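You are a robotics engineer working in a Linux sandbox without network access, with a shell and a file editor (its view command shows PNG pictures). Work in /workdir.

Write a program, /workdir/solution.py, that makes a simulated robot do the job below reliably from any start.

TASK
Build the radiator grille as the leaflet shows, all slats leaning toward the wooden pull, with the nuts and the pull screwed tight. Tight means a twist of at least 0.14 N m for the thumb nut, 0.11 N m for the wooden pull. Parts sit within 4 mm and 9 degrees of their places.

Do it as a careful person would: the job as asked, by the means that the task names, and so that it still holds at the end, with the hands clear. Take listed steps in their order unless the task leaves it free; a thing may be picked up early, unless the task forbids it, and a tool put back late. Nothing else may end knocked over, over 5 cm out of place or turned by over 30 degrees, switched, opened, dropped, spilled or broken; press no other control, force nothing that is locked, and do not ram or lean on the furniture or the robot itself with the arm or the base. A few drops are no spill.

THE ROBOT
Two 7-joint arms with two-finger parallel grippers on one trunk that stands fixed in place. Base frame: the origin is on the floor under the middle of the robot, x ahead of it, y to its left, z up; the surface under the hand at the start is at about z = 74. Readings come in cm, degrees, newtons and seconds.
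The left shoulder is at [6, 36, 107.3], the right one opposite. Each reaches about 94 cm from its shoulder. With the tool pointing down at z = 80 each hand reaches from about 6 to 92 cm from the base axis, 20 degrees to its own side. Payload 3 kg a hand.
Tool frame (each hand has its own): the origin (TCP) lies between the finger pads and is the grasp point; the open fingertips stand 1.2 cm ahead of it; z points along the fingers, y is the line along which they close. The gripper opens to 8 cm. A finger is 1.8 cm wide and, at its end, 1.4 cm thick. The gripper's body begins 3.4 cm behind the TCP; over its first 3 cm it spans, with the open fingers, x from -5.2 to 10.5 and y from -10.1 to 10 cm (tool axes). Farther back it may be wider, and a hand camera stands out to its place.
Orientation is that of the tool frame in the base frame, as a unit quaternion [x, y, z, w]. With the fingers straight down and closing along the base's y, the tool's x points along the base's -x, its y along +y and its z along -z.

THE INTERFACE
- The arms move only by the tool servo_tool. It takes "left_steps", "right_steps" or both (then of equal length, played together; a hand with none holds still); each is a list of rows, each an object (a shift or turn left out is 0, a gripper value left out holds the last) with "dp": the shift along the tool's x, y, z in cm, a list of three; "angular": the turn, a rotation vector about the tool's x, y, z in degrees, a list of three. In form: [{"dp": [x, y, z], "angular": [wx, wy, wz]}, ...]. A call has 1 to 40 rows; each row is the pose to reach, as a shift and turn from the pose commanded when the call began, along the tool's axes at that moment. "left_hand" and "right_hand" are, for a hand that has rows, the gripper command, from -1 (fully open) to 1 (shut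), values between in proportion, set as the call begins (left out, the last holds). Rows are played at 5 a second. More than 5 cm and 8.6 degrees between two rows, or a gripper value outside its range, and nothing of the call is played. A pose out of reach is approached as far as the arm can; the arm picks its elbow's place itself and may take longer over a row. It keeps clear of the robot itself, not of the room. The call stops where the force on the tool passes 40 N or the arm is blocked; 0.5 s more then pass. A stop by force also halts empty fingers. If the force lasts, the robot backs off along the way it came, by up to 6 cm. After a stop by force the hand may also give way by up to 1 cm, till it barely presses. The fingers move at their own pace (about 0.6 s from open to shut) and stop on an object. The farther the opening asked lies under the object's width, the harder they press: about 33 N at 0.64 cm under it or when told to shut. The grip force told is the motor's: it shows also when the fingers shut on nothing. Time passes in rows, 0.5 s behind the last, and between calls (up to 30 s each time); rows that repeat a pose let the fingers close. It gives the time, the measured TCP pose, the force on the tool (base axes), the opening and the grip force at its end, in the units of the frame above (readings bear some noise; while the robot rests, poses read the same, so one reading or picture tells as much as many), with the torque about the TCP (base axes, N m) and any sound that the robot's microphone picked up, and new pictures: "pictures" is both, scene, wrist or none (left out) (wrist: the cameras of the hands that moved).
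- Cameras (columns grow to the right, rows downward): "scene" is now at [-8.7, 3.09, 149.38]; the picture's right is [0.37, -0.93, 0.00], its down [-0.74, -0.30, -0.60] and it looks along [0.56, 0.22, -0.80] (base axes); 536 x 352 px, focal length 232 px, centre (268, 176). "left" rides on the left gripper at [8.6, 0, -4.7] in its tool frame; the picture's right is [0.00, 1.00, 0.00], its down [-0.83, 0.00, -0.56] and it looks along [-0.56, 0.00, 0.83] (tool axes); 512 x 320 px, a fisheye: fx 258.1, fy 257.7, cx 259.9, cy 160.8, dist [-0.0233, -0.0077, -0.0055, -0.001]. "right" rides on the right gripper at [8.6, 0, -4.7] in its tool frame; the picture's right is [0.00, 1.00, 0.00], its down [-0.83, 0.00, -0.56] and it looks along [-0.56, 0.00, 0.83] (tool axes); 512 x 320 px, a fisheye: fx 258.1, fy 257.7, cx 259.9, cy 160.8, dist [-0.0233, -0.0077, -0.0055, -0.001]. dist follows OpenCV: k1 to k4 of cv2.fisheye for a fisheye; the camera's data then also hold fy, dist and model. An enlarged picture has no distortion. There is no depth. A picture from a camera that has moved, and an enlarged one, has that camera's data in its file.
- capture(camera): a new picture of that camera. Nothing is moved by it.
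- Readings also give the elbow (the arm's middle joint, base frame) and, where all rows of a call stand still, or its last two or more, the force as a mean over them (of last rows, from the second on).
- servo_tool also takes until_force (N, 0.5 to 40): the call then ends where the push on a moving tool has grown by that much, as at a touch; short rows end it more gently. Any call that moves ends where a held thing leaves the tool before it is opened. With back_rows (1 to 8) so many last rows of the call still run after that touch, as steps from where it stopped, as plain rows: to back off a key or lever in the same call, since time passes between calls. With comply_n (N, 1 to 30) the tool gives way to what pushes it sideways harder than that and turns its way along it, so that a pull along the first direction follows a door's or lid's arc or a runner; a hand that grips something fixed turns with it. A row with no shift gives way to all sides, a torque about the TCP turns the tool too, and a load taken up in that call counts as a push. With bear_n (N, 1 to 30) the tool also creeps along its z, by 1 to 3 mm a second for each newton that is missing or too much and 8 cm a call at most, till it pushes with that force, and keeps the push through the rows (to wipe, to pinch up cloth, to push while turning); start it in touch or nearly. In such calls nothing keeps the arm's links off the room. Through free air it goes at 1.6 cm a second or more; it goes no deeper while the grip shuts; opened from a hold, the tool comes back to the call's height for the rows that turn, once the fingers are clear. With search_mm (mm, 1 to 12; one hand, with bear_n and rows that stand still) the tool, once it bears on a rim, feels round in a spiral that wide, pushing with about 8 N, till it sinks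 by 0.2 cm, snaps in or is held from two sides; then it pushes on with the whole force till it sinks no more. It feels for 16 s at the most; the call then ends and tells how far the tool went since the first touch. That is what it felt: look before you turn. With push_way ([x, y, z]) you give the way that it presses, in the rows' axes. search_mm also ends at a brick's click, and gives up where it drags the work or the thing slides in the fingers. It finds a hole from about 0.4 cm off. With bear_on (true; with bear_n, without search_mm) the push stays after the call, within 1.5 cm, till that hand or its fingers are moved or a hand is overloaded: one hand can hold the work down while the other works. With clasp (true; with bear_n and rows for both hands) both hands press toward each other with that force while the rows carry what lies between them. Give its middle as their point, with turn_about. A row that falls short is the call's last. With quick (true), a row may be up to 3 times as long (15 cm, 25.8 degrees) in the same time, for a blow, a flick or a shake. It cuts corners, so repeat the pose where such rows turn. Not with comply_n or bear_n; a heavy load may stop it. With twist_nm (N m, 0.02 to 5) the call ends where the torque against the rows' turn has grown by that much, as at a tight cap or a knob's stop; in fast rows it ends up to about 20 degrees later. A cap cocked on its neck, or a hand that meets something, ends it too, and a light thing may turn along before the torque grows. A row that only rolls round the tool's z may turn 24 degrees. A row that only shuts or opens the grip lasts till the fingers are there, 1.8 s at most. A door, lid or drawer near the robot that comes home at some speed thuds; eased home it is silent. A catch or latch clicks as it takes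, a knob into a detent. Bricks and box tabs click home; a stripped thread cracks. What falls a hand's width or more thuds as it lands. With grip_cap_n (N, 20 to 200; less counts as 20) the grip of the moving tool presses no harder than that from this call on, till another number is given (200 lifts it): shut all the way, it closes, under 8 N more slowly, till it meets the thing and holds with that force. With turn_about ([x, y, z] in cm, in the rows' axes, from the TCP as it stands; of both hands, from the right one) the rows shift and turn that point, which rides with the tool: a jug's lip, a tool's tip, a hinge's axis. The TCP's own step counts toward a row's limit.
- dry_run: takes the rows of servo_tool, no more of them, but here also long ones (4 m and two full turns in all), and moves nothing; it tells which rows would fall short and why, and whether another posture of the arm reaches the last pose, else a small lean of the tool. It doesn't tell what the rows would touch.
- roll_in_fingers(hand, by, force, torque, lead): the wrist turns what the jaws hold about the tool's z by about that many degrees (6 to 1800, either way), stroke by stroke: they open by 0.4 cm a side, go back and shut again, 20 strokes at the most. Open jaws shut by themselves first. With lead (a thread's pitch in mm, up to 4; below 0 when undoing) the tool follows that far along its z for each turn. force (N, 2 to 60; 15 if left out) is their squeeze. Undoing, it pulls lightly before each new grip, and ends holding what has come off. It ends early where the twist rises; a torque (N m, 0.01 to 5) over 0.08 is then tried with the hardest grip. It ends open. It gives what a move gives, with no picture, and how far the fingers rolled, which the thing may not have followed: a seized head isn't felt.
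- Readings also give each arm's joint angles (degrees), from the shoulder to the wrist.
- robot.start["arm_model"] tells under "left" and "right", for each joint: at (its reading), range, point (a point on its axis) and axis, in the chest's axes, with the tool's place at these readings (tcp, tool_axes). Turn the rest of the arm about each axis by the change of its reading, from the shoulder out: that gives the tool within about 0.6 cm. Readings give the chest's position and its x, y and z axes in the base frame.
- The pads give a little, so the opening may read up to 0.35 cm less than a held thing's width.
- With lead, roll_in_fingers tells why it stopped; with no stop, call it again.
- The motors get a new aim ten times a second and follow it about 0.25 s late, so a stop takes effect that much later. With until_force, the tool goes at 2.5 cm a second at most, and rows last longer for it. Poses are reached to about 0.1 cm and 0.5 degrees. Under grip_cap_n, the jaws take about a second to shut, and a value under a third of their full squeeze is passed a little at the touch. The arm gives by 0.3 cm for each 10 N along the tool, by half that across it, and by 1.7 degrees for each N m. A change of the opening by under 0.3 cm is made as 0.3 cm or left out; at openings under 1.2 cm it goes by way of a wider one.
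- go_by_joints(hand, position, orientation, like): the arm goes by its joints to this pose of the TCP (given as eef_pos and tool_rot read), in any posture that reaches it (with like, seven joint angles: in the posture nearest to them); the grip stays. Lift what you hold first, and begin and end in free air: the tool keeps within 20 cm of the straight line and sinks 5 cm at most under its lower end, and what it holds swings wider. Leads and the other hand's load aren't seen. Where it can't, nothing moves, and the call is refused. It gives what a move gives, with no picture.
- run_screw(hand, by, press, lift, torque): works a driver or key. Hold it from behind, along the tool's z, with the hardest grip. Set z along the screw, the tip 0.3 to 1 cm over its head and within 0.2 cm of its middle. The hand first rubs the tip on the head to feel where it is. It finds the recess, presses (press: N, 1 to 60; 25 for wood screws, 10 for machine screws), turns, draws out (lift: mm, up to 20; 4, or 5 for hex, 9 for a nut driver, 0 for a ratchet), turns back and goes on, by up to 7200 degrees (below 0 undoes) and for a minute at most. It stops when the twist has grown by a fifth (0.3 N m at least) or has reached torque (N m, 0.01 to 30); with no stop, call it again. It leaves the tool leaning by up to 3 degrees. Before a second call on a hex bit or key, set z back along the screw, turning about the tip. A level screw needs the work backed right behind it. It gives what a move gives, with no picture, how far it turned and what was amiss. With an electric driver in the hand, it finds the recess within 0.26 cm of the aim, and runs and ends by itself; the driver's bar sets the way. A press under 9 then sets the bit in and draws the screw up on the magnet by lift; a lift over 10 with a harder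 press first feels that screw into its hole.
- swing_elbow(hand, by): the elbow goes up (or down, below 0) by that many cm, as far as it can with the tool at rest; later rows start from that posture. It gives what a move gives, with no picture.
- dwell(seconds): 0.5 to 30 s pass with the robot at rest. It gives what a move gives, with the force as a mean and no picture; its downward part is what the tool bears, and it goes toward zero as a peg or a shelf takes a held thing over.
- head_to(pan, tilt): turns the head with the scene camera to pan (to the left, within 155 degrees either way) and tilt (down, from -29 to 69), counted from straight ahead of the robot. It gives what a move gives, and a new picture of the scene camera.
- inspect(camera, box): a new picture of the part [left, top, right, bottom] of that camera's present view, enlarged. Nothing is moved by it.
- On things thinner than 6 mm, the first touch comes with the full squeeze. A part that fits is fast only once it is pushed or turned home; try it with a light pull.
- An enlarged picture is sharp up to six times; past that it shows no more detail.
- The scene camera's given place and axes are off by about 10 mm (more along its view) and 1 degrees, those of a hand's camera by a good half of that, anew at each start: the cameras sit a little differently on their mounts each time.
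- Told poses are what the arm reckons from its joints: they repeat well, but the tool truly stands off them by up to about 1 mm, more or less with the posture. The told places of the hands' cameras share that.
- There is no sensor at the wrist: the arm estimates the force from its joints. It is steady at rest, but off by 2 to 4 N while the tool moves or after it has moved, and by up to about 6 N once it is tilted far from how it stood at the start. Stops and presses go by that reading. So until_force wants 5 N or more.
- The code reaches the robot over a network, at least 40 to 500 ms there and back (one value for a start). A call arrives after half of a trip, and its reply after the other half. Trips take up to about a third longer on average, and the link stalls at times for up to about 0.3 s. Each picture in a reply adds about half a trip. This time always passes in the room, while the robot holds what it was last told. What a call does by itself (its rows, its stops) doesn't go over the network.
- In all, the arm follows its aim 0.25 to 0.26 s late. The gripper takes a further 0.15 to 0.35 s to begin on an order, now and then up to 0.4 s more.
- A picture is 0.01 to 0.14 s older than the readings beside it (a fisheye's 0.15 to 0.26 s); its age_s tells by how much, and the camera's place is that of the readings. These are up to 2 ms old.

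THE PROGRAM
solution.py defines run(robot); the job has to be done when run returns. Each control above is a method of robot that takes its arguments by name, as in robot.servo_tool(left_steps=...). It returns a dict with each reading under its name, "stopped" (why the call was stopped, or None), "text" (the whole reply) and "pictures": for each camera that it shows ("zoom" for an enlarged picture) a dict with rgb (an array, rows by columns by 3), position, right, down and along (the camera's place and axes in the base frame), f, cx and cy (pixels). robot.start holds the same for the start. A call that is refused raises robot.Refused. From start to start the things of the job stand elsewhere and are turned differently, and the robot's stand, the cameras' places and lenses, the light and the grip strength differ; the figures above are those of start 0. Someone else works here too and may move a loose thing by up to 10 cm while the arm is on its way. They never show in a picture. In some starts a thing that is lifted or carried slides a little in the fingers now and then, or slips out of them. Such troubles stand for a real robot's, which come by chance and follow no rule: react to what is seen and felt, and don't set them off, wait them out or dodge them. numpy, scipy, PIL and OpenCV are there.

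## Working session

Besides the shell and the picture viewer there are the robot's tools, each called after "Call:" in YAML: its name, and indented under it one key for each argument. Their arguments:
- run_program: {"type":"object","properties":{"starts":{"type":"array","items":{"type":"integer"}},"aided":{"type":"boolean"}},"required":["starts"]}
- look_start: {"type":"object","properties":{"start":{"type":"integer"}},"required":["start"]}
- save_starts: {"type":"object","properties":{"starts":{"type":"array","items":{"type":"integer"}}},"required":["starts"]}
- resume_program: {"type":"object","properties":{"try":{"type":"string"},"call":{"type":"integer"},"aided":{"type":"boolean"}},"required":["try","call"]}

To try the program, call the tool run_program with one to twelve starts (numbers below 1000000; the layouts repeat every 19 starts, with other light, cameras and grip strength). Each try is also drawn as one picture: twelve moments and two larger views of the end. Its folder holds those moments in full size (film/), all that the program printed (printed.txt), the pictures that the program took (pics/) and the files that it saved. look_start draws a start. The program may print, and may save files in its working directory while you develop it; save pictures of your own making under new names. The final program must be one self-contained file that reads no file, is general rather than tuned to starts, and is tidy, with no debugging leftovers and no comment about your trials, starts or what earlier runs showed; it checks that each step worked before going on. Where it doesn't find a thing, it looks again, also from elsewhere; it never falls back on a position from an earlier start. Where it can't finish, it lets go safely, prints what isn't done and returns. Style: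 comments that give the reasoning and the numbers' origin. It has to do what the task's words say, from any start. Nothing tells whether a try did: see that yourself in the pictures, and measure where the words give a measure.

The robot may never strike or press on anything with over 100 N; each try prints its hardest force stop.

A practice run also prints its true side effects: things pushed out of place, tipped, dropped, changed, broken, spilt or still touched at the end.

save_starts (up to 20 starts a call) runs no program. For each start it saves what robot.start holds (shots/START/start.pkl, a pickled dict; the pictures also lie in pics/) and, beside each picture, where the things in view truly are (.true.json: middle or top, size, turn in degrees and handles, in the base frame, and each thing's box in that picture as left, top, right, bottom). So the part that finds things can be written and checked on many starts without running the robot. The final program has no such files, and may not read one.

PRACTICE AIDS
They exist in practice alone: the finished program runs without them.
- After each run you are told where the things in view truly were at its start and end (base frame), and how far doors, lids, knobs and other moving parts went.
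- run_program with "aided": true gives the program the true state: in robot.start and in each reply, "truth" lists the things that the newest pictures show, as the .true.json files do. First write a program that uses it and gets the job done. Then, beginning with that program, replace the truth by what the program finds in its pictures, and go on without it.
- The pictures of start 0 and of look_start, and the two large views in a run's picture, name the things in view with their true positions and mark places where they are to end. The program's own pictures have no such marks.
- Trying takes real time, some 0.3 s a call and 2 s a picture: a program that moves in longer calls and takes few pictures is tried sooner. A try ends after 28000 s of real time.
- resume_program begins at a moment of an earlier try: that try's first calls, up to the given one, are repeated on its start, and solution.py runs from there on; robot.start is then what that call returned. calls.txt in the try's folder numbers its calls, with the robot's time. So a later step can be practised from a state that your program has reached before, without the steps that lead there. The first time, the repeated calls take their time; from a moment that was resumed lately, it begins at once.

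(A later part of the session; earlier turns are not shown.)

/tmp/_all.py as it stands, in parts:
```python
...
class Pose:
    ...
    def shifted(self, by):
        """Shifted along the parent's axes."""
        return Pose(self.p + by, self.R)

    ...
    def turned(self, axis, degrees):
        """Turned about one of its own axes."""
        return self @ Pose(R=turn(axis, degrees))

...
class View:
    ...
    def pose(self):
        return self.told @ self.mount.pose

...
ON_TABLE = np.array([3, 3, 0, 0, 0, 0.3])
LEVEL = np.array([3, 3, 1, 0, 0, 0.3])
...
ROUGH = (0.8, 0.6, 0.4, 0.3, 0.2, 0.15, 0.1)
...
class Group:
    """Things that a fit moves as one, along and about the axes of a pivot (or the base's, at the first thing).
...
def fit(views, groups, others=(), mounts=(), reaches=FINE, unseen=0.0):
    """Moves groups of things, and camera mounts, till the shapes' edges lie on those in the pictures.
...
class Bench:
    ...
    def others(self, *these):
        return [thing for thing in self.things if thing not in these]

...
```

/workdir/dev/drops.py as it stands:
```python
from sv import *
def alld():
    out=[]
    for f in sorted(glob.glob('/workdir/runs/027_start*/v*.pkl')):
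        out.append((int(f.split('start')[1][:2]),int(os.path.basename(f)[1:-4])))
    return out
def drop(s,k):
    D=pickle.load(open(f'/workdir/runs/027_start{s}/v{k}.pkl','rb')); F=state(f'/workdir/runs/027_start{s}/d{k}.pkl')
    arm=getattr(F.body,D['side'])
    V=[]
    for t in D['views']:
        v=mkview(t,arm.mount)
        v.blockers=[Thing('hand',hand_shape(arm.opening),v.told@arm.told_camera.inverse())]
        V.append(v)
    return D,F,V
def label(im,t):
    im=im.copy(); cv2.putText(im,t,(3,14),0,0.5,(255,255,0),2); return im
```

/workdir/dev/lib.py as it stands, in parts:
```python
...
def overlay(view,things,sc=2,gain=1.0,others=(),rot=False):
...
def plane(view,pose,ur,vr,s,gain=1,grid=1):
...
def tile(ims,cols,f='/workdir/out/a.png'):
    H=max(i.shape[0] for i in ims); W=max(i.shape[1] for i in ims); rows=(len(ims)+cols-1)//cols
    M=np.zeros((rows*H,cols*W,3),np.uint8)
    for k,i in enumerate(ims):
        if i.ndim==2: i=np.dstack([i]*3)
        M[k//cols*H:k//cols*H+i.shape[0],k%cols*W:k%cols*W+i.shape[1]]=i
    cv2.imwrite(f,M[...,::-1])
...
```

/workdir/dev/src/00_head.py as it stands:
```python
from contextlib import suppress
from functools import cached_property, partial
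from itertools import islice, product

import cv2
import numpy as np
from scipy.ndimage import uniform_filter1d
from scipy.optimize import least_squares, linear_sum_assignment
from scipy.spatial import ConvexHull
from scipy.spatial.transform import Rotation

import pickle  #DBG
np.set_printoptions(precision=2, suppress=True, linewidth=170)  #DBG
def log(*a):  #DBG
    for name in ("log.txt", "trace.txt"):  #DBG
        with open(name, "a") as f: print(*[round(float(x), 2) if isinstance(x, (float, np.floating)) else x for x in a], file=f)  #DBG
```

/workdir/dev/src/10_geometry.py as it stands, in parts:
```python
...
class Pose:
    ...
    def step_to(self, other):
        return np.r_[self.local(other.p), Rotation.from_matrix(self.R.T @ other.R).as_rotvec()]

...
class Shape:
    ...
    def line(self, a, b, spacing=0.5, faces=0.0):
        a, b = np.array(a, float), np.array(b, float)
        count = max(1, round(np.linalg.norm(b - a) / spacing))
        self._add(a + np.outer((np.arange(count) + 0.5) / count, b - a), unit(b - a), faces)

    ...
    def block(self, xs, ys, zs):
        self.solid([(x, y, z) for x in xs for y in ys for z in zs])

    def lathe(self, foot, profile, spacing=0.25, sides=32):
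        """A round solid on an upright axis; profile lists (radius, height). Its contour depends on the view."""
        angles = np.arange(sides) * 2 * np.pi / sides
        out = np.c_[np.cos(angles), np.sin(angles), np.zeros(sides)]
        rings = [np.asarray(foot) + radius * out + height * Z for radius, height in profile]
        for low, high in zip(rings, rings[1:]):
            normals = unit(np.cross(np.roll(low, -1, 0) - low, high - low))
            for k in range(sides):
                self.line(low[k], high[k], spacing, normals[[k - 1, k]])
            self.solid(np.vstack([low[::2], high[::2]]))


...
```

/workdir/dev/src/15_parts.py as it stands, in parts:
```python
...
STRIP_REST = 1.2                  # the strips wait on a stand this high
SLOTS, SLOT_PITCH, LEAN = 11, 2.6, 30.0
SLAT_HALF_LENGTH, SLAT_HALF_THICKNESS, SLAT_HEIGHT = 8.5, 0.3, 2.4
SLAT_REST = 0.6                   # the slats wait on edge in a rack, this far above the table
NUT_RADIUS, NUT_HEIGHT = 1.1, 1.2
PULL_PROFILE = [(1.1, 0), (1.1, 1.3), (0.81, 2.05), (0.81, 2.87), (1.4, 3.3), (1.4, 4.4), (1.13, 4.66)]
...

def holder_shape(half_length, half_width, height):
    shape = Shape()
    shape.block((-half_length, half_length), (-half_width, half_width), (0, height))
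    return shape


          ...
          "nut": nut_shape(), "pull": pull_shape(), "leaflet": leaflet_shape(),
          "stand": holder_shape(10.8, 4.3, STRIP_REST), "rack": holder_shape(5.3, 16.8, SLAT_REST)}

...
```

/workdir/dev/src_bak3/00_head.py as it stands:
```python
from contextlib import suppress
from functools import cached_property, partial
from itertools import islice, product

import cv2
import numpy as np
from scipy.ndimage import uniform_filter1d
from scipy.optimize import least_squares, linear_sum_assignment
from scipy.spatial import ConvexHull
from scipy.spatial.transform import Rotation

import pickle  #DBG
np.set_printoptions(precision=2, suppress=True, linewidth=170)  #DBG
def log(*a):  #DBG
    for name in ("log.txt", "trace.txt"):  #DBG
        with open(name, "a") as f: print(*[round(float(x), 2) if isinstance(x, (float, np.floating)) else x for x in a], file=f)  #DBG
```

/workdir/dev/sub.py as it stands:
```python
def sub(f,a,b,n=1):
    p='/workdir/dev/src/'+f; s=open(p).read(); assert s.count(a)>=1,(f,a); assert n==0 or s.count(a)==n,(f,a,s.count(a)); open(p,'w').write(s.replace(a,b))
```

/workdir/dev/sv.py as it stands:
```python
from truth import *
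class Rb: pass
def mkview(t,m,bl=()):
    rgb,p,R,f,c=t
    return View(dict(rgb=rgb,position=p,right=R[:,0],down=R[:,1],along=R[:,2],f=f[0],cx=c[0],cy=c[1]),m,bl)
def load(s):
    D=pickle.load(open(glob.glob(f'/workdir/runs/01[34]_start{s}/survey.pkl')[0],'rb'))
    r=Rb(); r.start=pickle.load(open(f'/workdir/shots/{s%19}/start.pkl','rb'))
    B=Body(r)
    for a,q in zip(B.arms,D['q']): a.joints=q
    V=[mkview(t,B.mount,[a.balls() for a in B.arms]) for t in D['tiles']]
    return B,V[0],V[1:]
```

View /workdir/out/a.png

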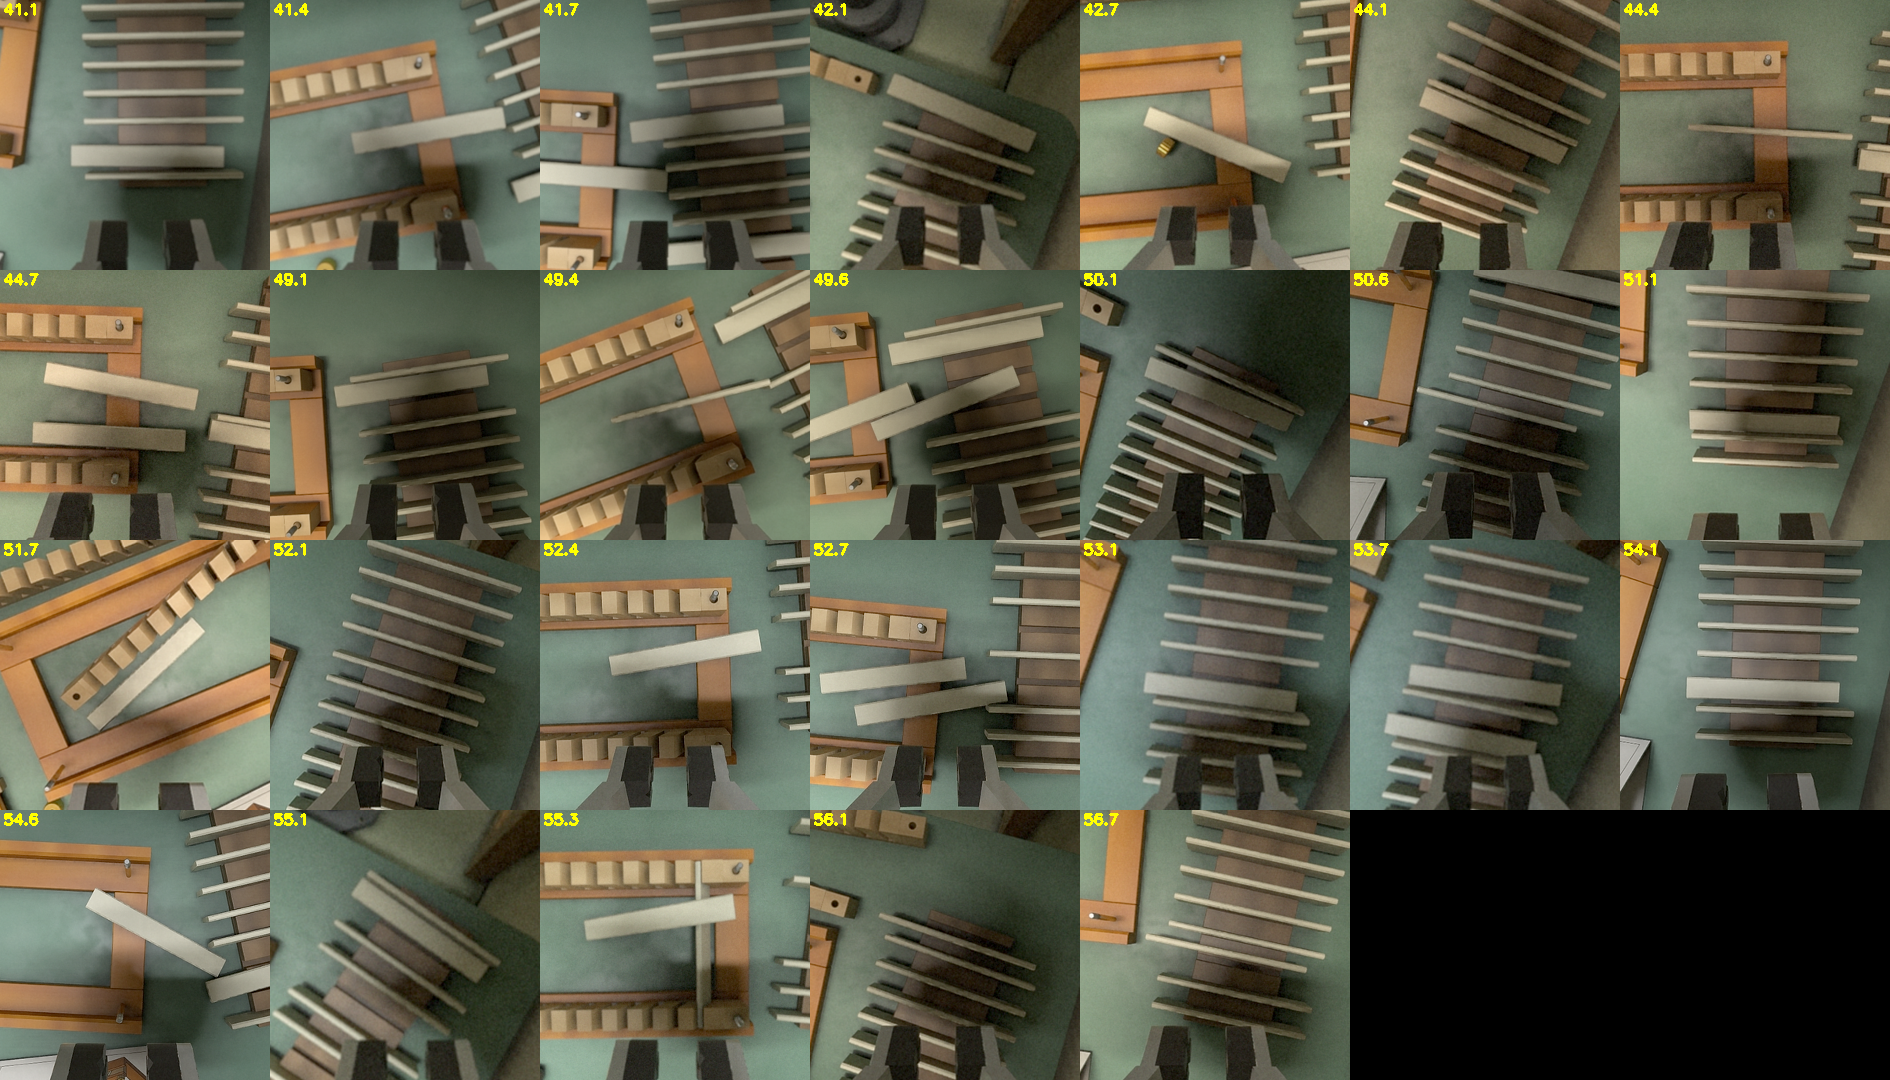

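View /workdir/out/b.png

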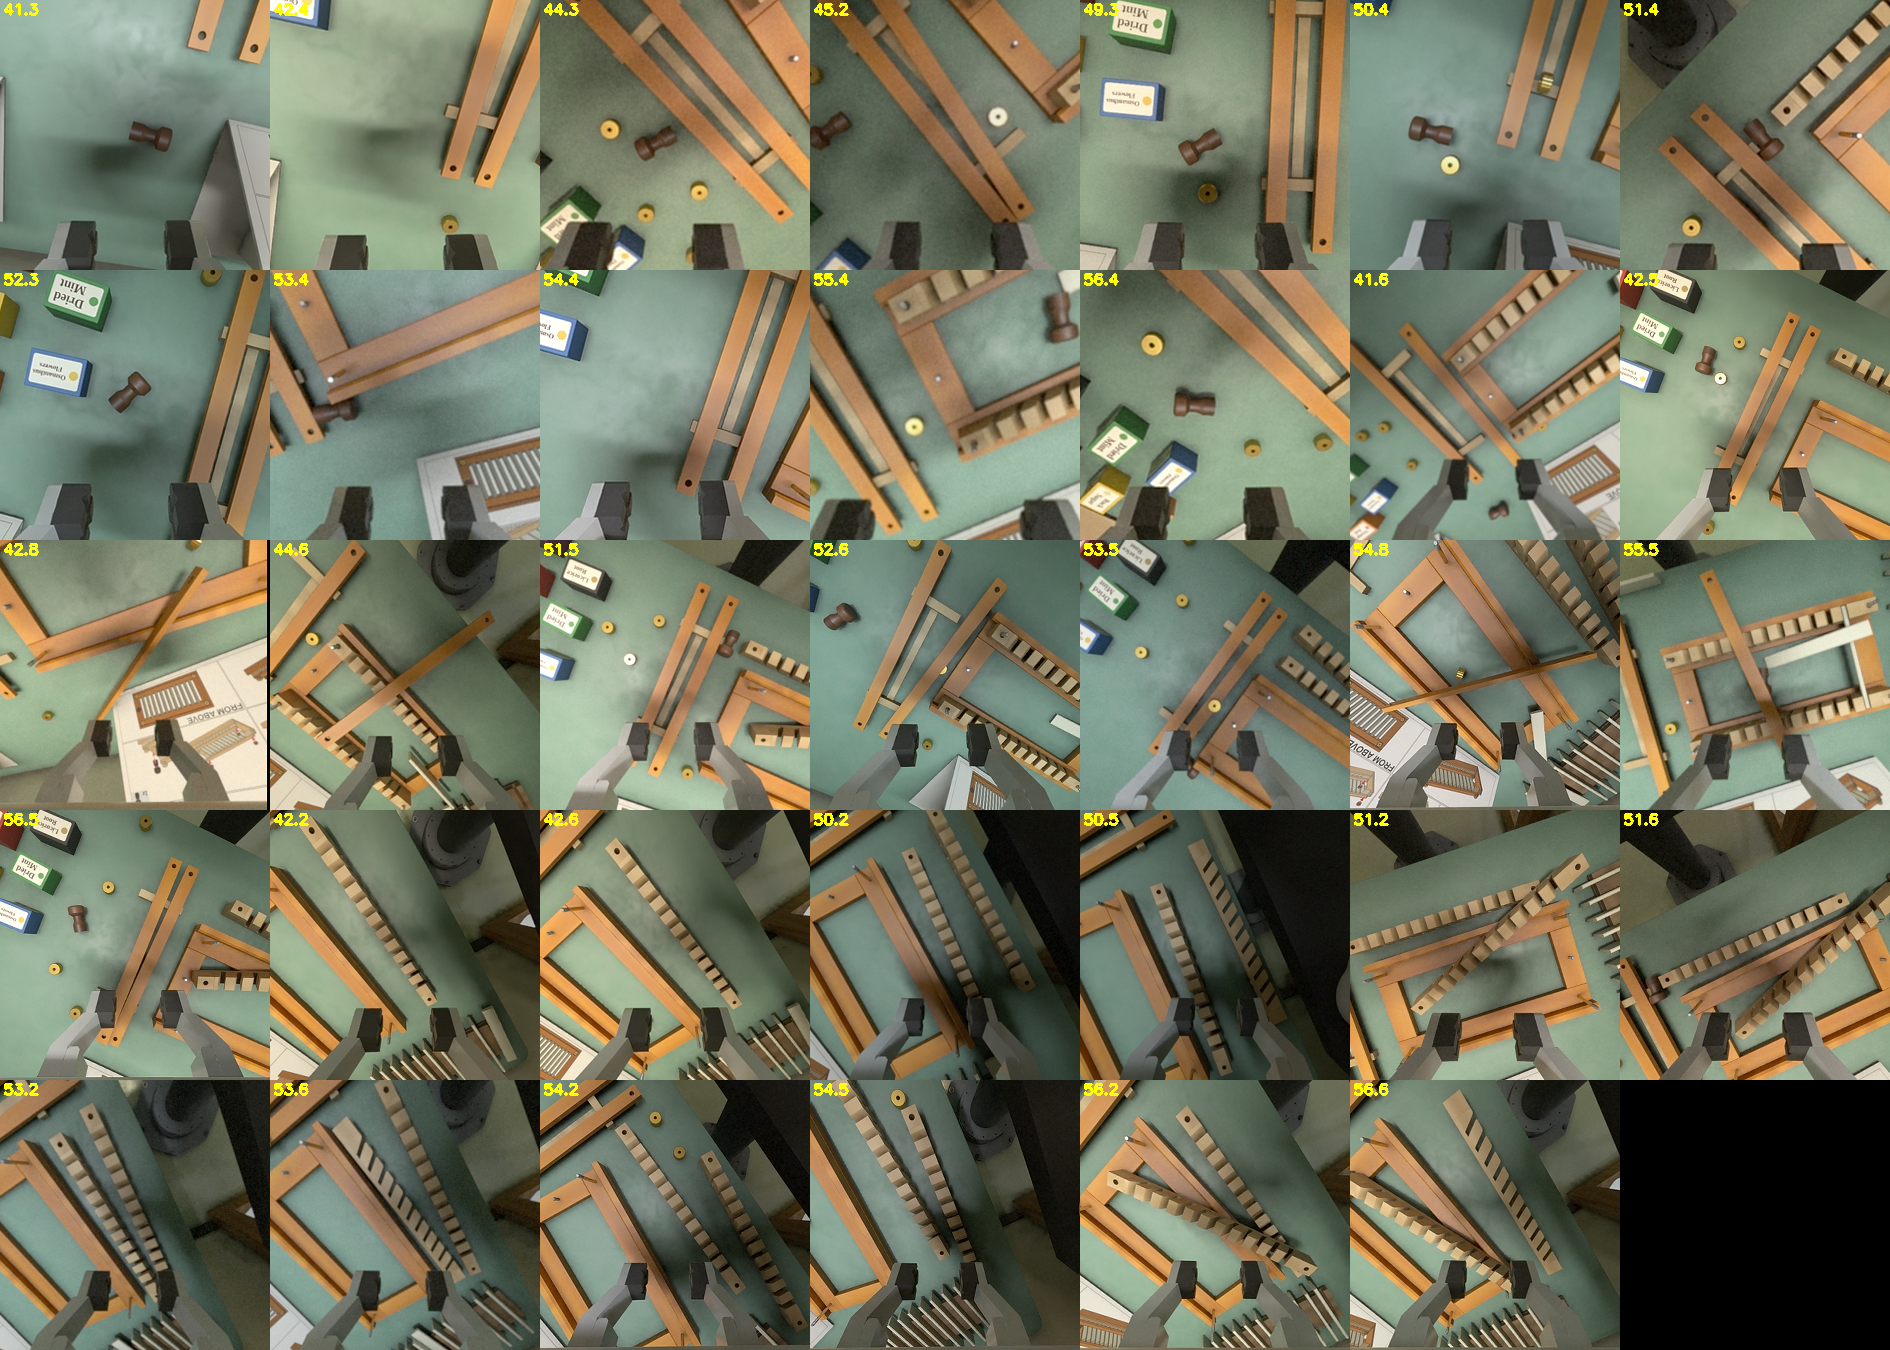

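```bash
cd /workdir/dev; ./r <<'E'
from drops import *
D,F,V=drop(55,6); B=F.bench
st=[h for h in B.holders if h.name=='stand'][0]
print(st.pose.p,st.pose.yaw)
ims=[plane(v,st.pose.shifted(1.2*Z),(-14,14),(-6,6),32) for v in V]
D,F,V=drop(44,6); B=F.bench
st=[h for h in B.holders if h.name=='stand'][0]
D,F,V=drop(52,6); B=F.bench
st=[h for h in B.holders if h.name=='stand'][0]
ims+=[plane(v,st.pose.shifted(1.2*Z),(-14,14),(-6,6),32) for v in V]
tile(ims,2)
E
```

```text
[60.564 -3.997 74.   ] 178.9724029886039
```

View /workdir/out/a.png

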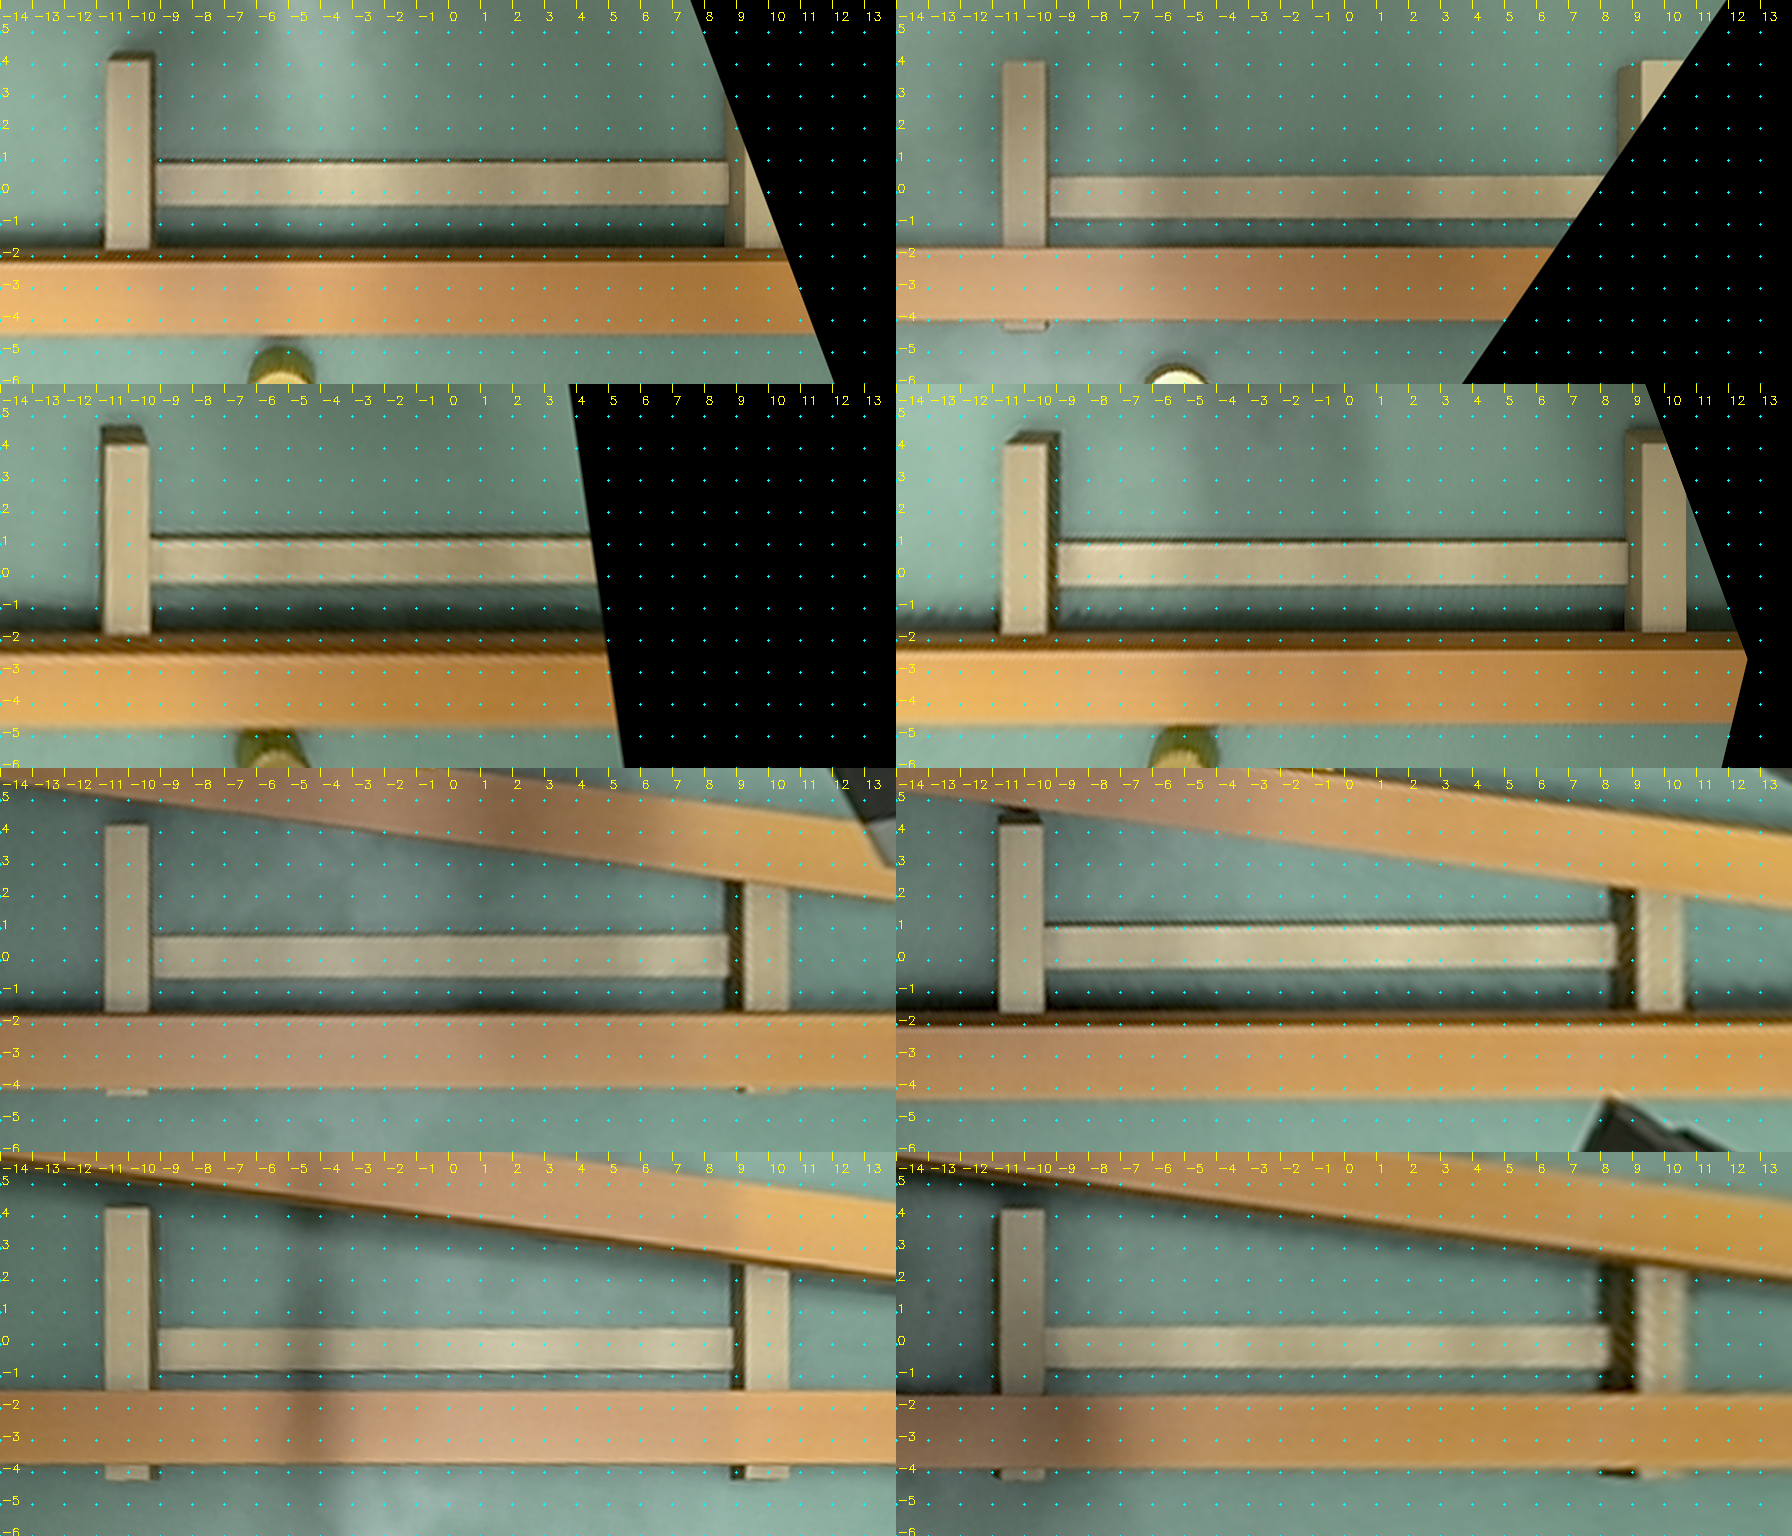

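```bash
cd /workdir/dev; cat > /tmp/p.py <<'E'
from sub import sub
sub('15_parts.py','''def holder_shape(half_length, half_width, height):
    shape = Shape()
    shape.block((-half_length, half_length), (-half_width, half_width), (0, height))
    return shape
''','''def stand_shape():
    shape = Shape()
    shape.box((-9.3, 9.3), (-0.7, 0.7), (0, 0.4))
    for end in (-1, 1):
        shape.box((end * 9.3, end * 10.7), (-4.2, 4.2), (0, STRIP_REST))
    return shape


def rack_shape():
    shape = Shape()
    shape.box((-5.3, 5.3), (-16.8, 16.8), (0, SLAT_REST))
    grooves = (np.arange(SLOTS) - SLOTS // 2) * RACK_PITCH
    for ys in zip([-16.8, *(grooves + 0.37)], [*(grooves - 0.37), 16.8]):
        shape.box((-5.3, 5.3), ys, (SLAT_REST, 1.4))
    return shape
''')
sub('15_parts.py','''"stand": holder_shape(10.8, 4.3, STRIP_REST), "rack": holder_shape(5.3, 16.8, SLAT_REST)}''','''"stand": stand_shape(), "rack": rack_shape()}''')
sub('15_parts.py','''SLAT_REST = 0.6                   # the slats wait on edge in a rack, this far above the table
''','''SLAT_REST, RACK_PITCH = 0.6, 3.0  # the slats wait on edge in a rack, this far above the table and apart
''')
sub('10_geometry.py','''    def lathe(self''','''    def box(self, xs, ys, zs):
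        """A block with all its edges."""
        self.block(xs, ys, zs)
        for a, b in combinations(self.corners[-1], 2):
            if np.count_nonzero(a - b) == 1:
                self.line(a, b)

    def lathe(self''')
sub('00_head.py','import islice, product','import combinations, islice, product')
E
cp -r src src_bak4; python3 /tmp/p.py; ./r <<'E'
from drops import *
ims=[]
for s,k in ((49,6),(55,1)):
    D,F,V=drop(s,k); B=F.bench
    rk=[h for h in B.holders if h.name=='rack'][0]
    p0=rk.pose
    print(fit(V,[Group([rk],ON_TABLE)],B.others(rk),reaches=ROUGH),p0.step_to(rk.pose))
    for v in V[1:3]: ims.append(overlay(v,[rk],1.8,others=B.others(rk)))
tile(ims,2)
E
```

```text
[0.0] [0. 0. 0. 0. 0. 0.]
[0.0] [0. 0. 0. 0. 0. 0.]Traceback (most recent call last):
  File "/tmp/p.py", line 1, in <module>
    from sub import sub
ModuleNotFoundError: No module named 'sub'
```

View /workdir/out/a.png

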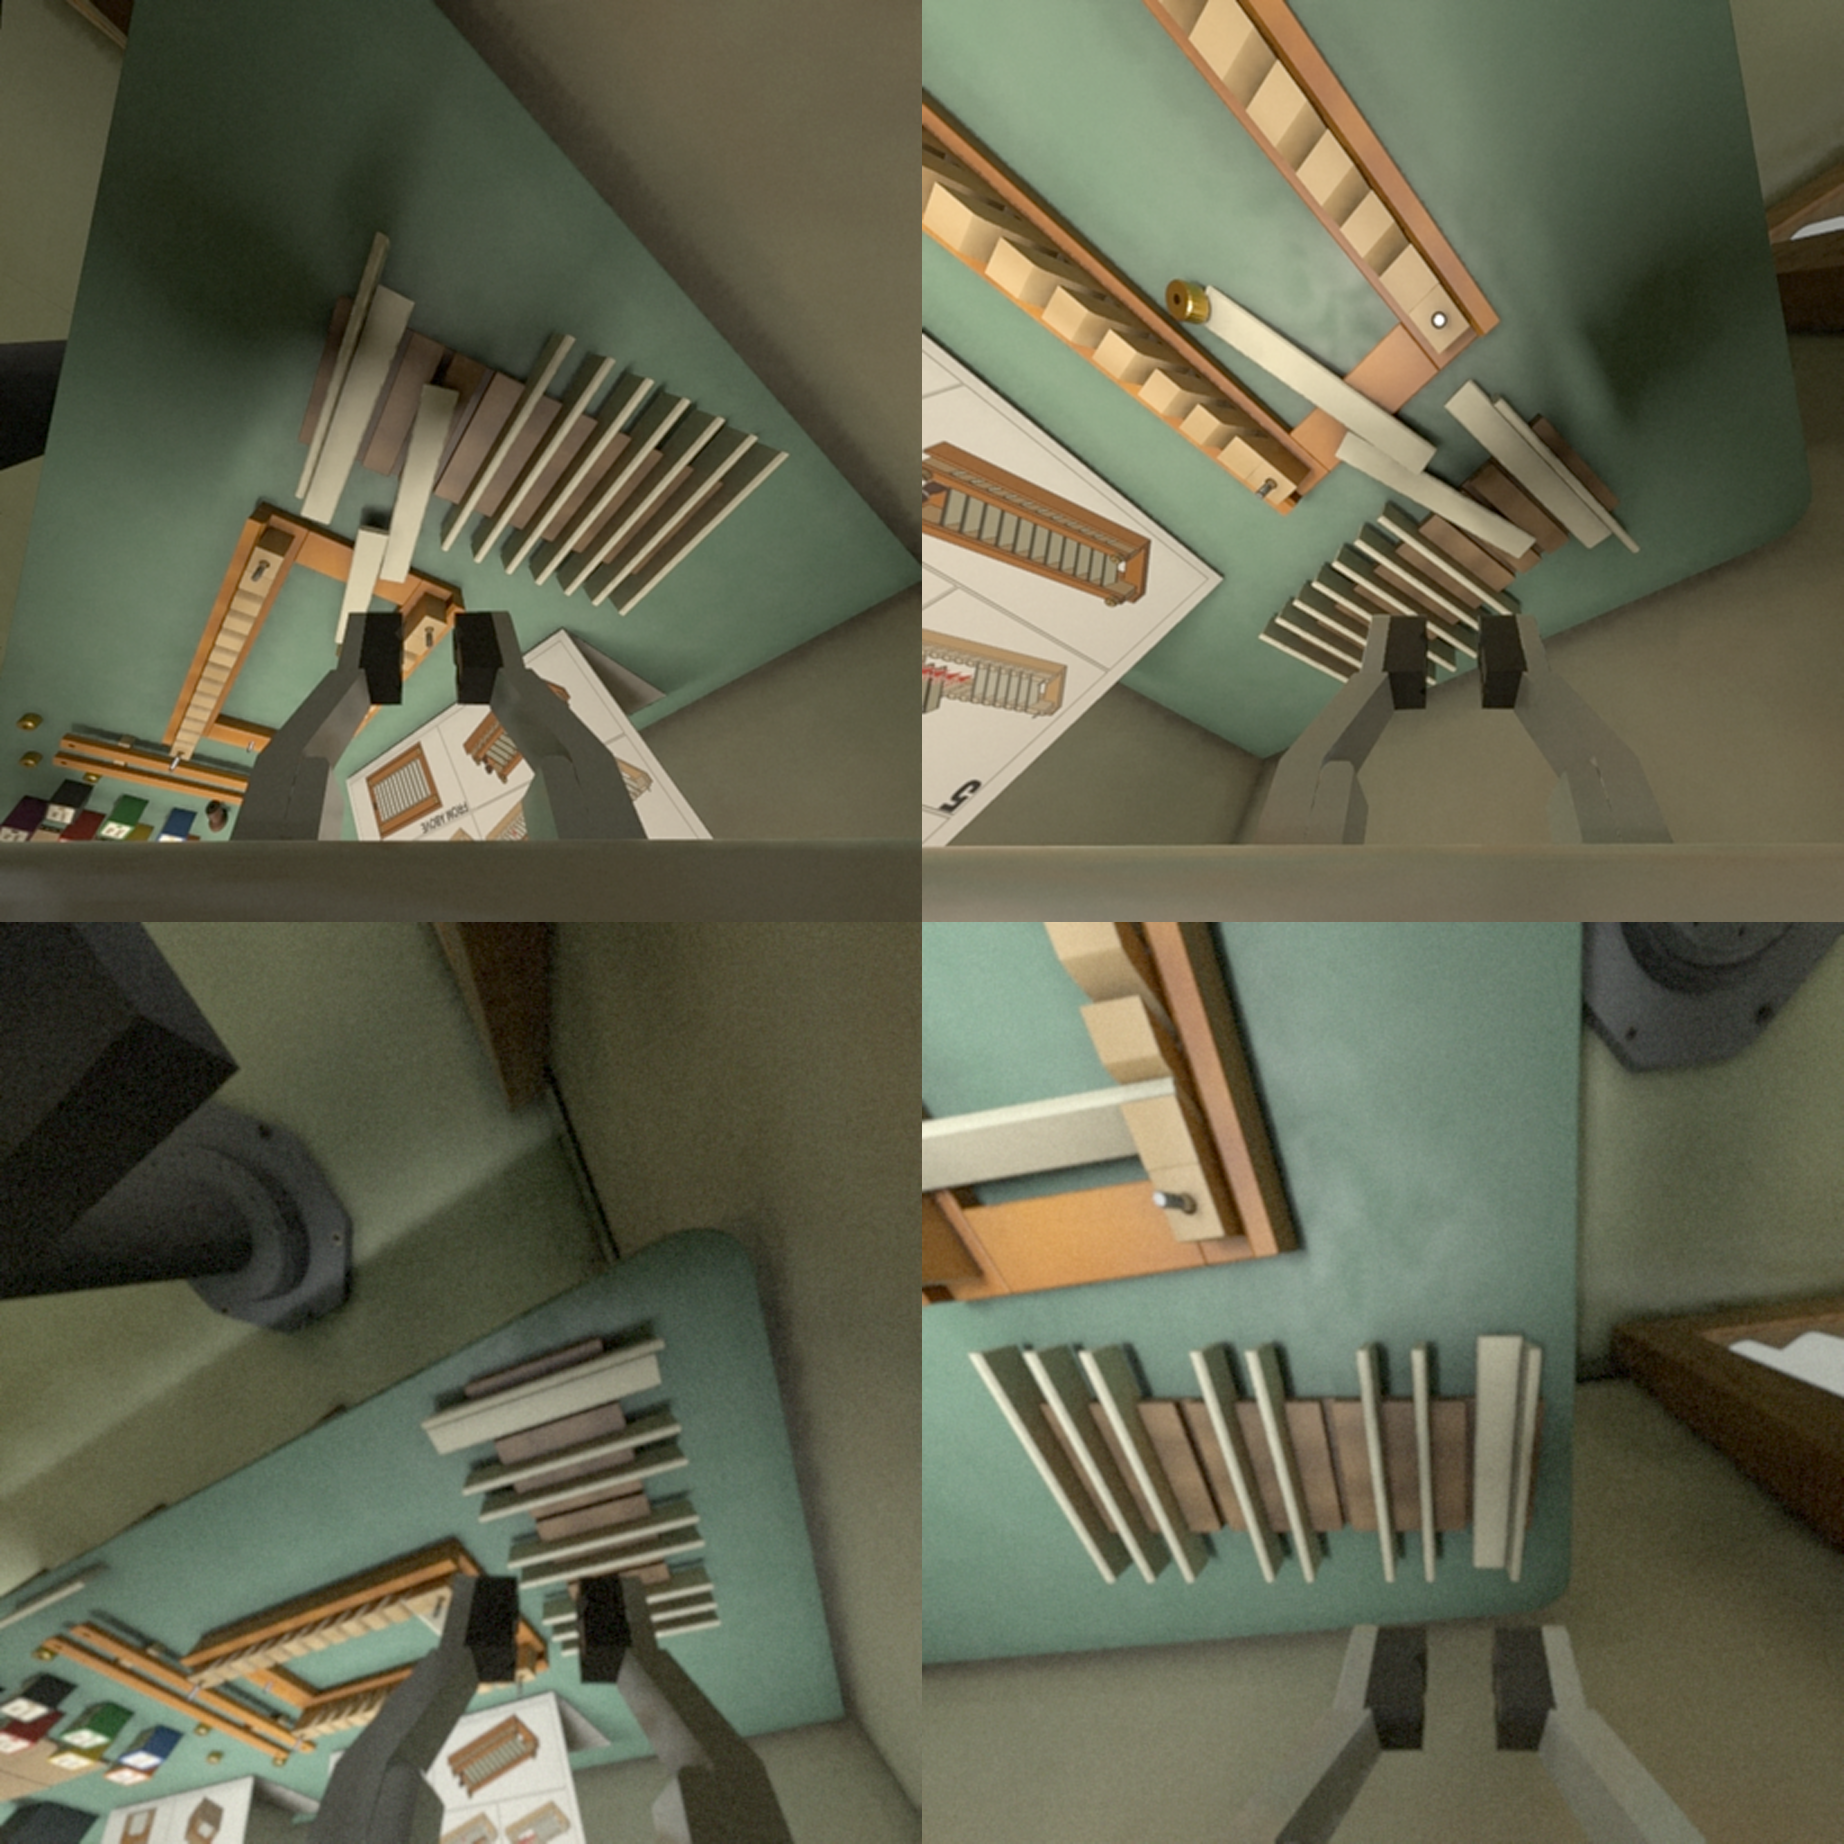

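```bash
cd /workdir/dev; python3 - < /tmp/p.py; ./r <<'E'
from drops import *
ims=[]
for s,k in ((49,6),(55,1),(52,7),(41,7),(54,1)):
    D,F,V=drop(s,k); B=F.bench
    rk=[h for h in B.holders if h.name=='rack'][0]
    p0=rk.pose
    print(fit(V,[Group([rk],LEVEL)],B.others(rk),reaches=ROUGH),p0.step_to(rk.pose))
    if s in (49,52): 
        for v in V[1:3]: ims.append(plane(v,rk.pose.shifted(1.4*Z).turned(Z,90),(-18.5,18.5),(-7,7),24))
tile(ims,2)
E
```

```text
[np.float64(0.5630896226415094)] [ 0.316 -0.195 -0.079  0.     0.     0.009]
[np.float64(0.6742081447963801)] [ 0.434 -0.185 -0.071  0.     0.     0.001]
[np.float64(0.7312815801561783)] [ 0.224  0.36   0.054  0.    -0.     0.004]
[np.float64(0.4861040929762506)] [ 0.185 -0.396 -0.034  0.    -0.     0.001]
[np.float64(0.6447990543735225)] [ 0.18  -0.265 -0.014  0.    -0.    -0.005]
```

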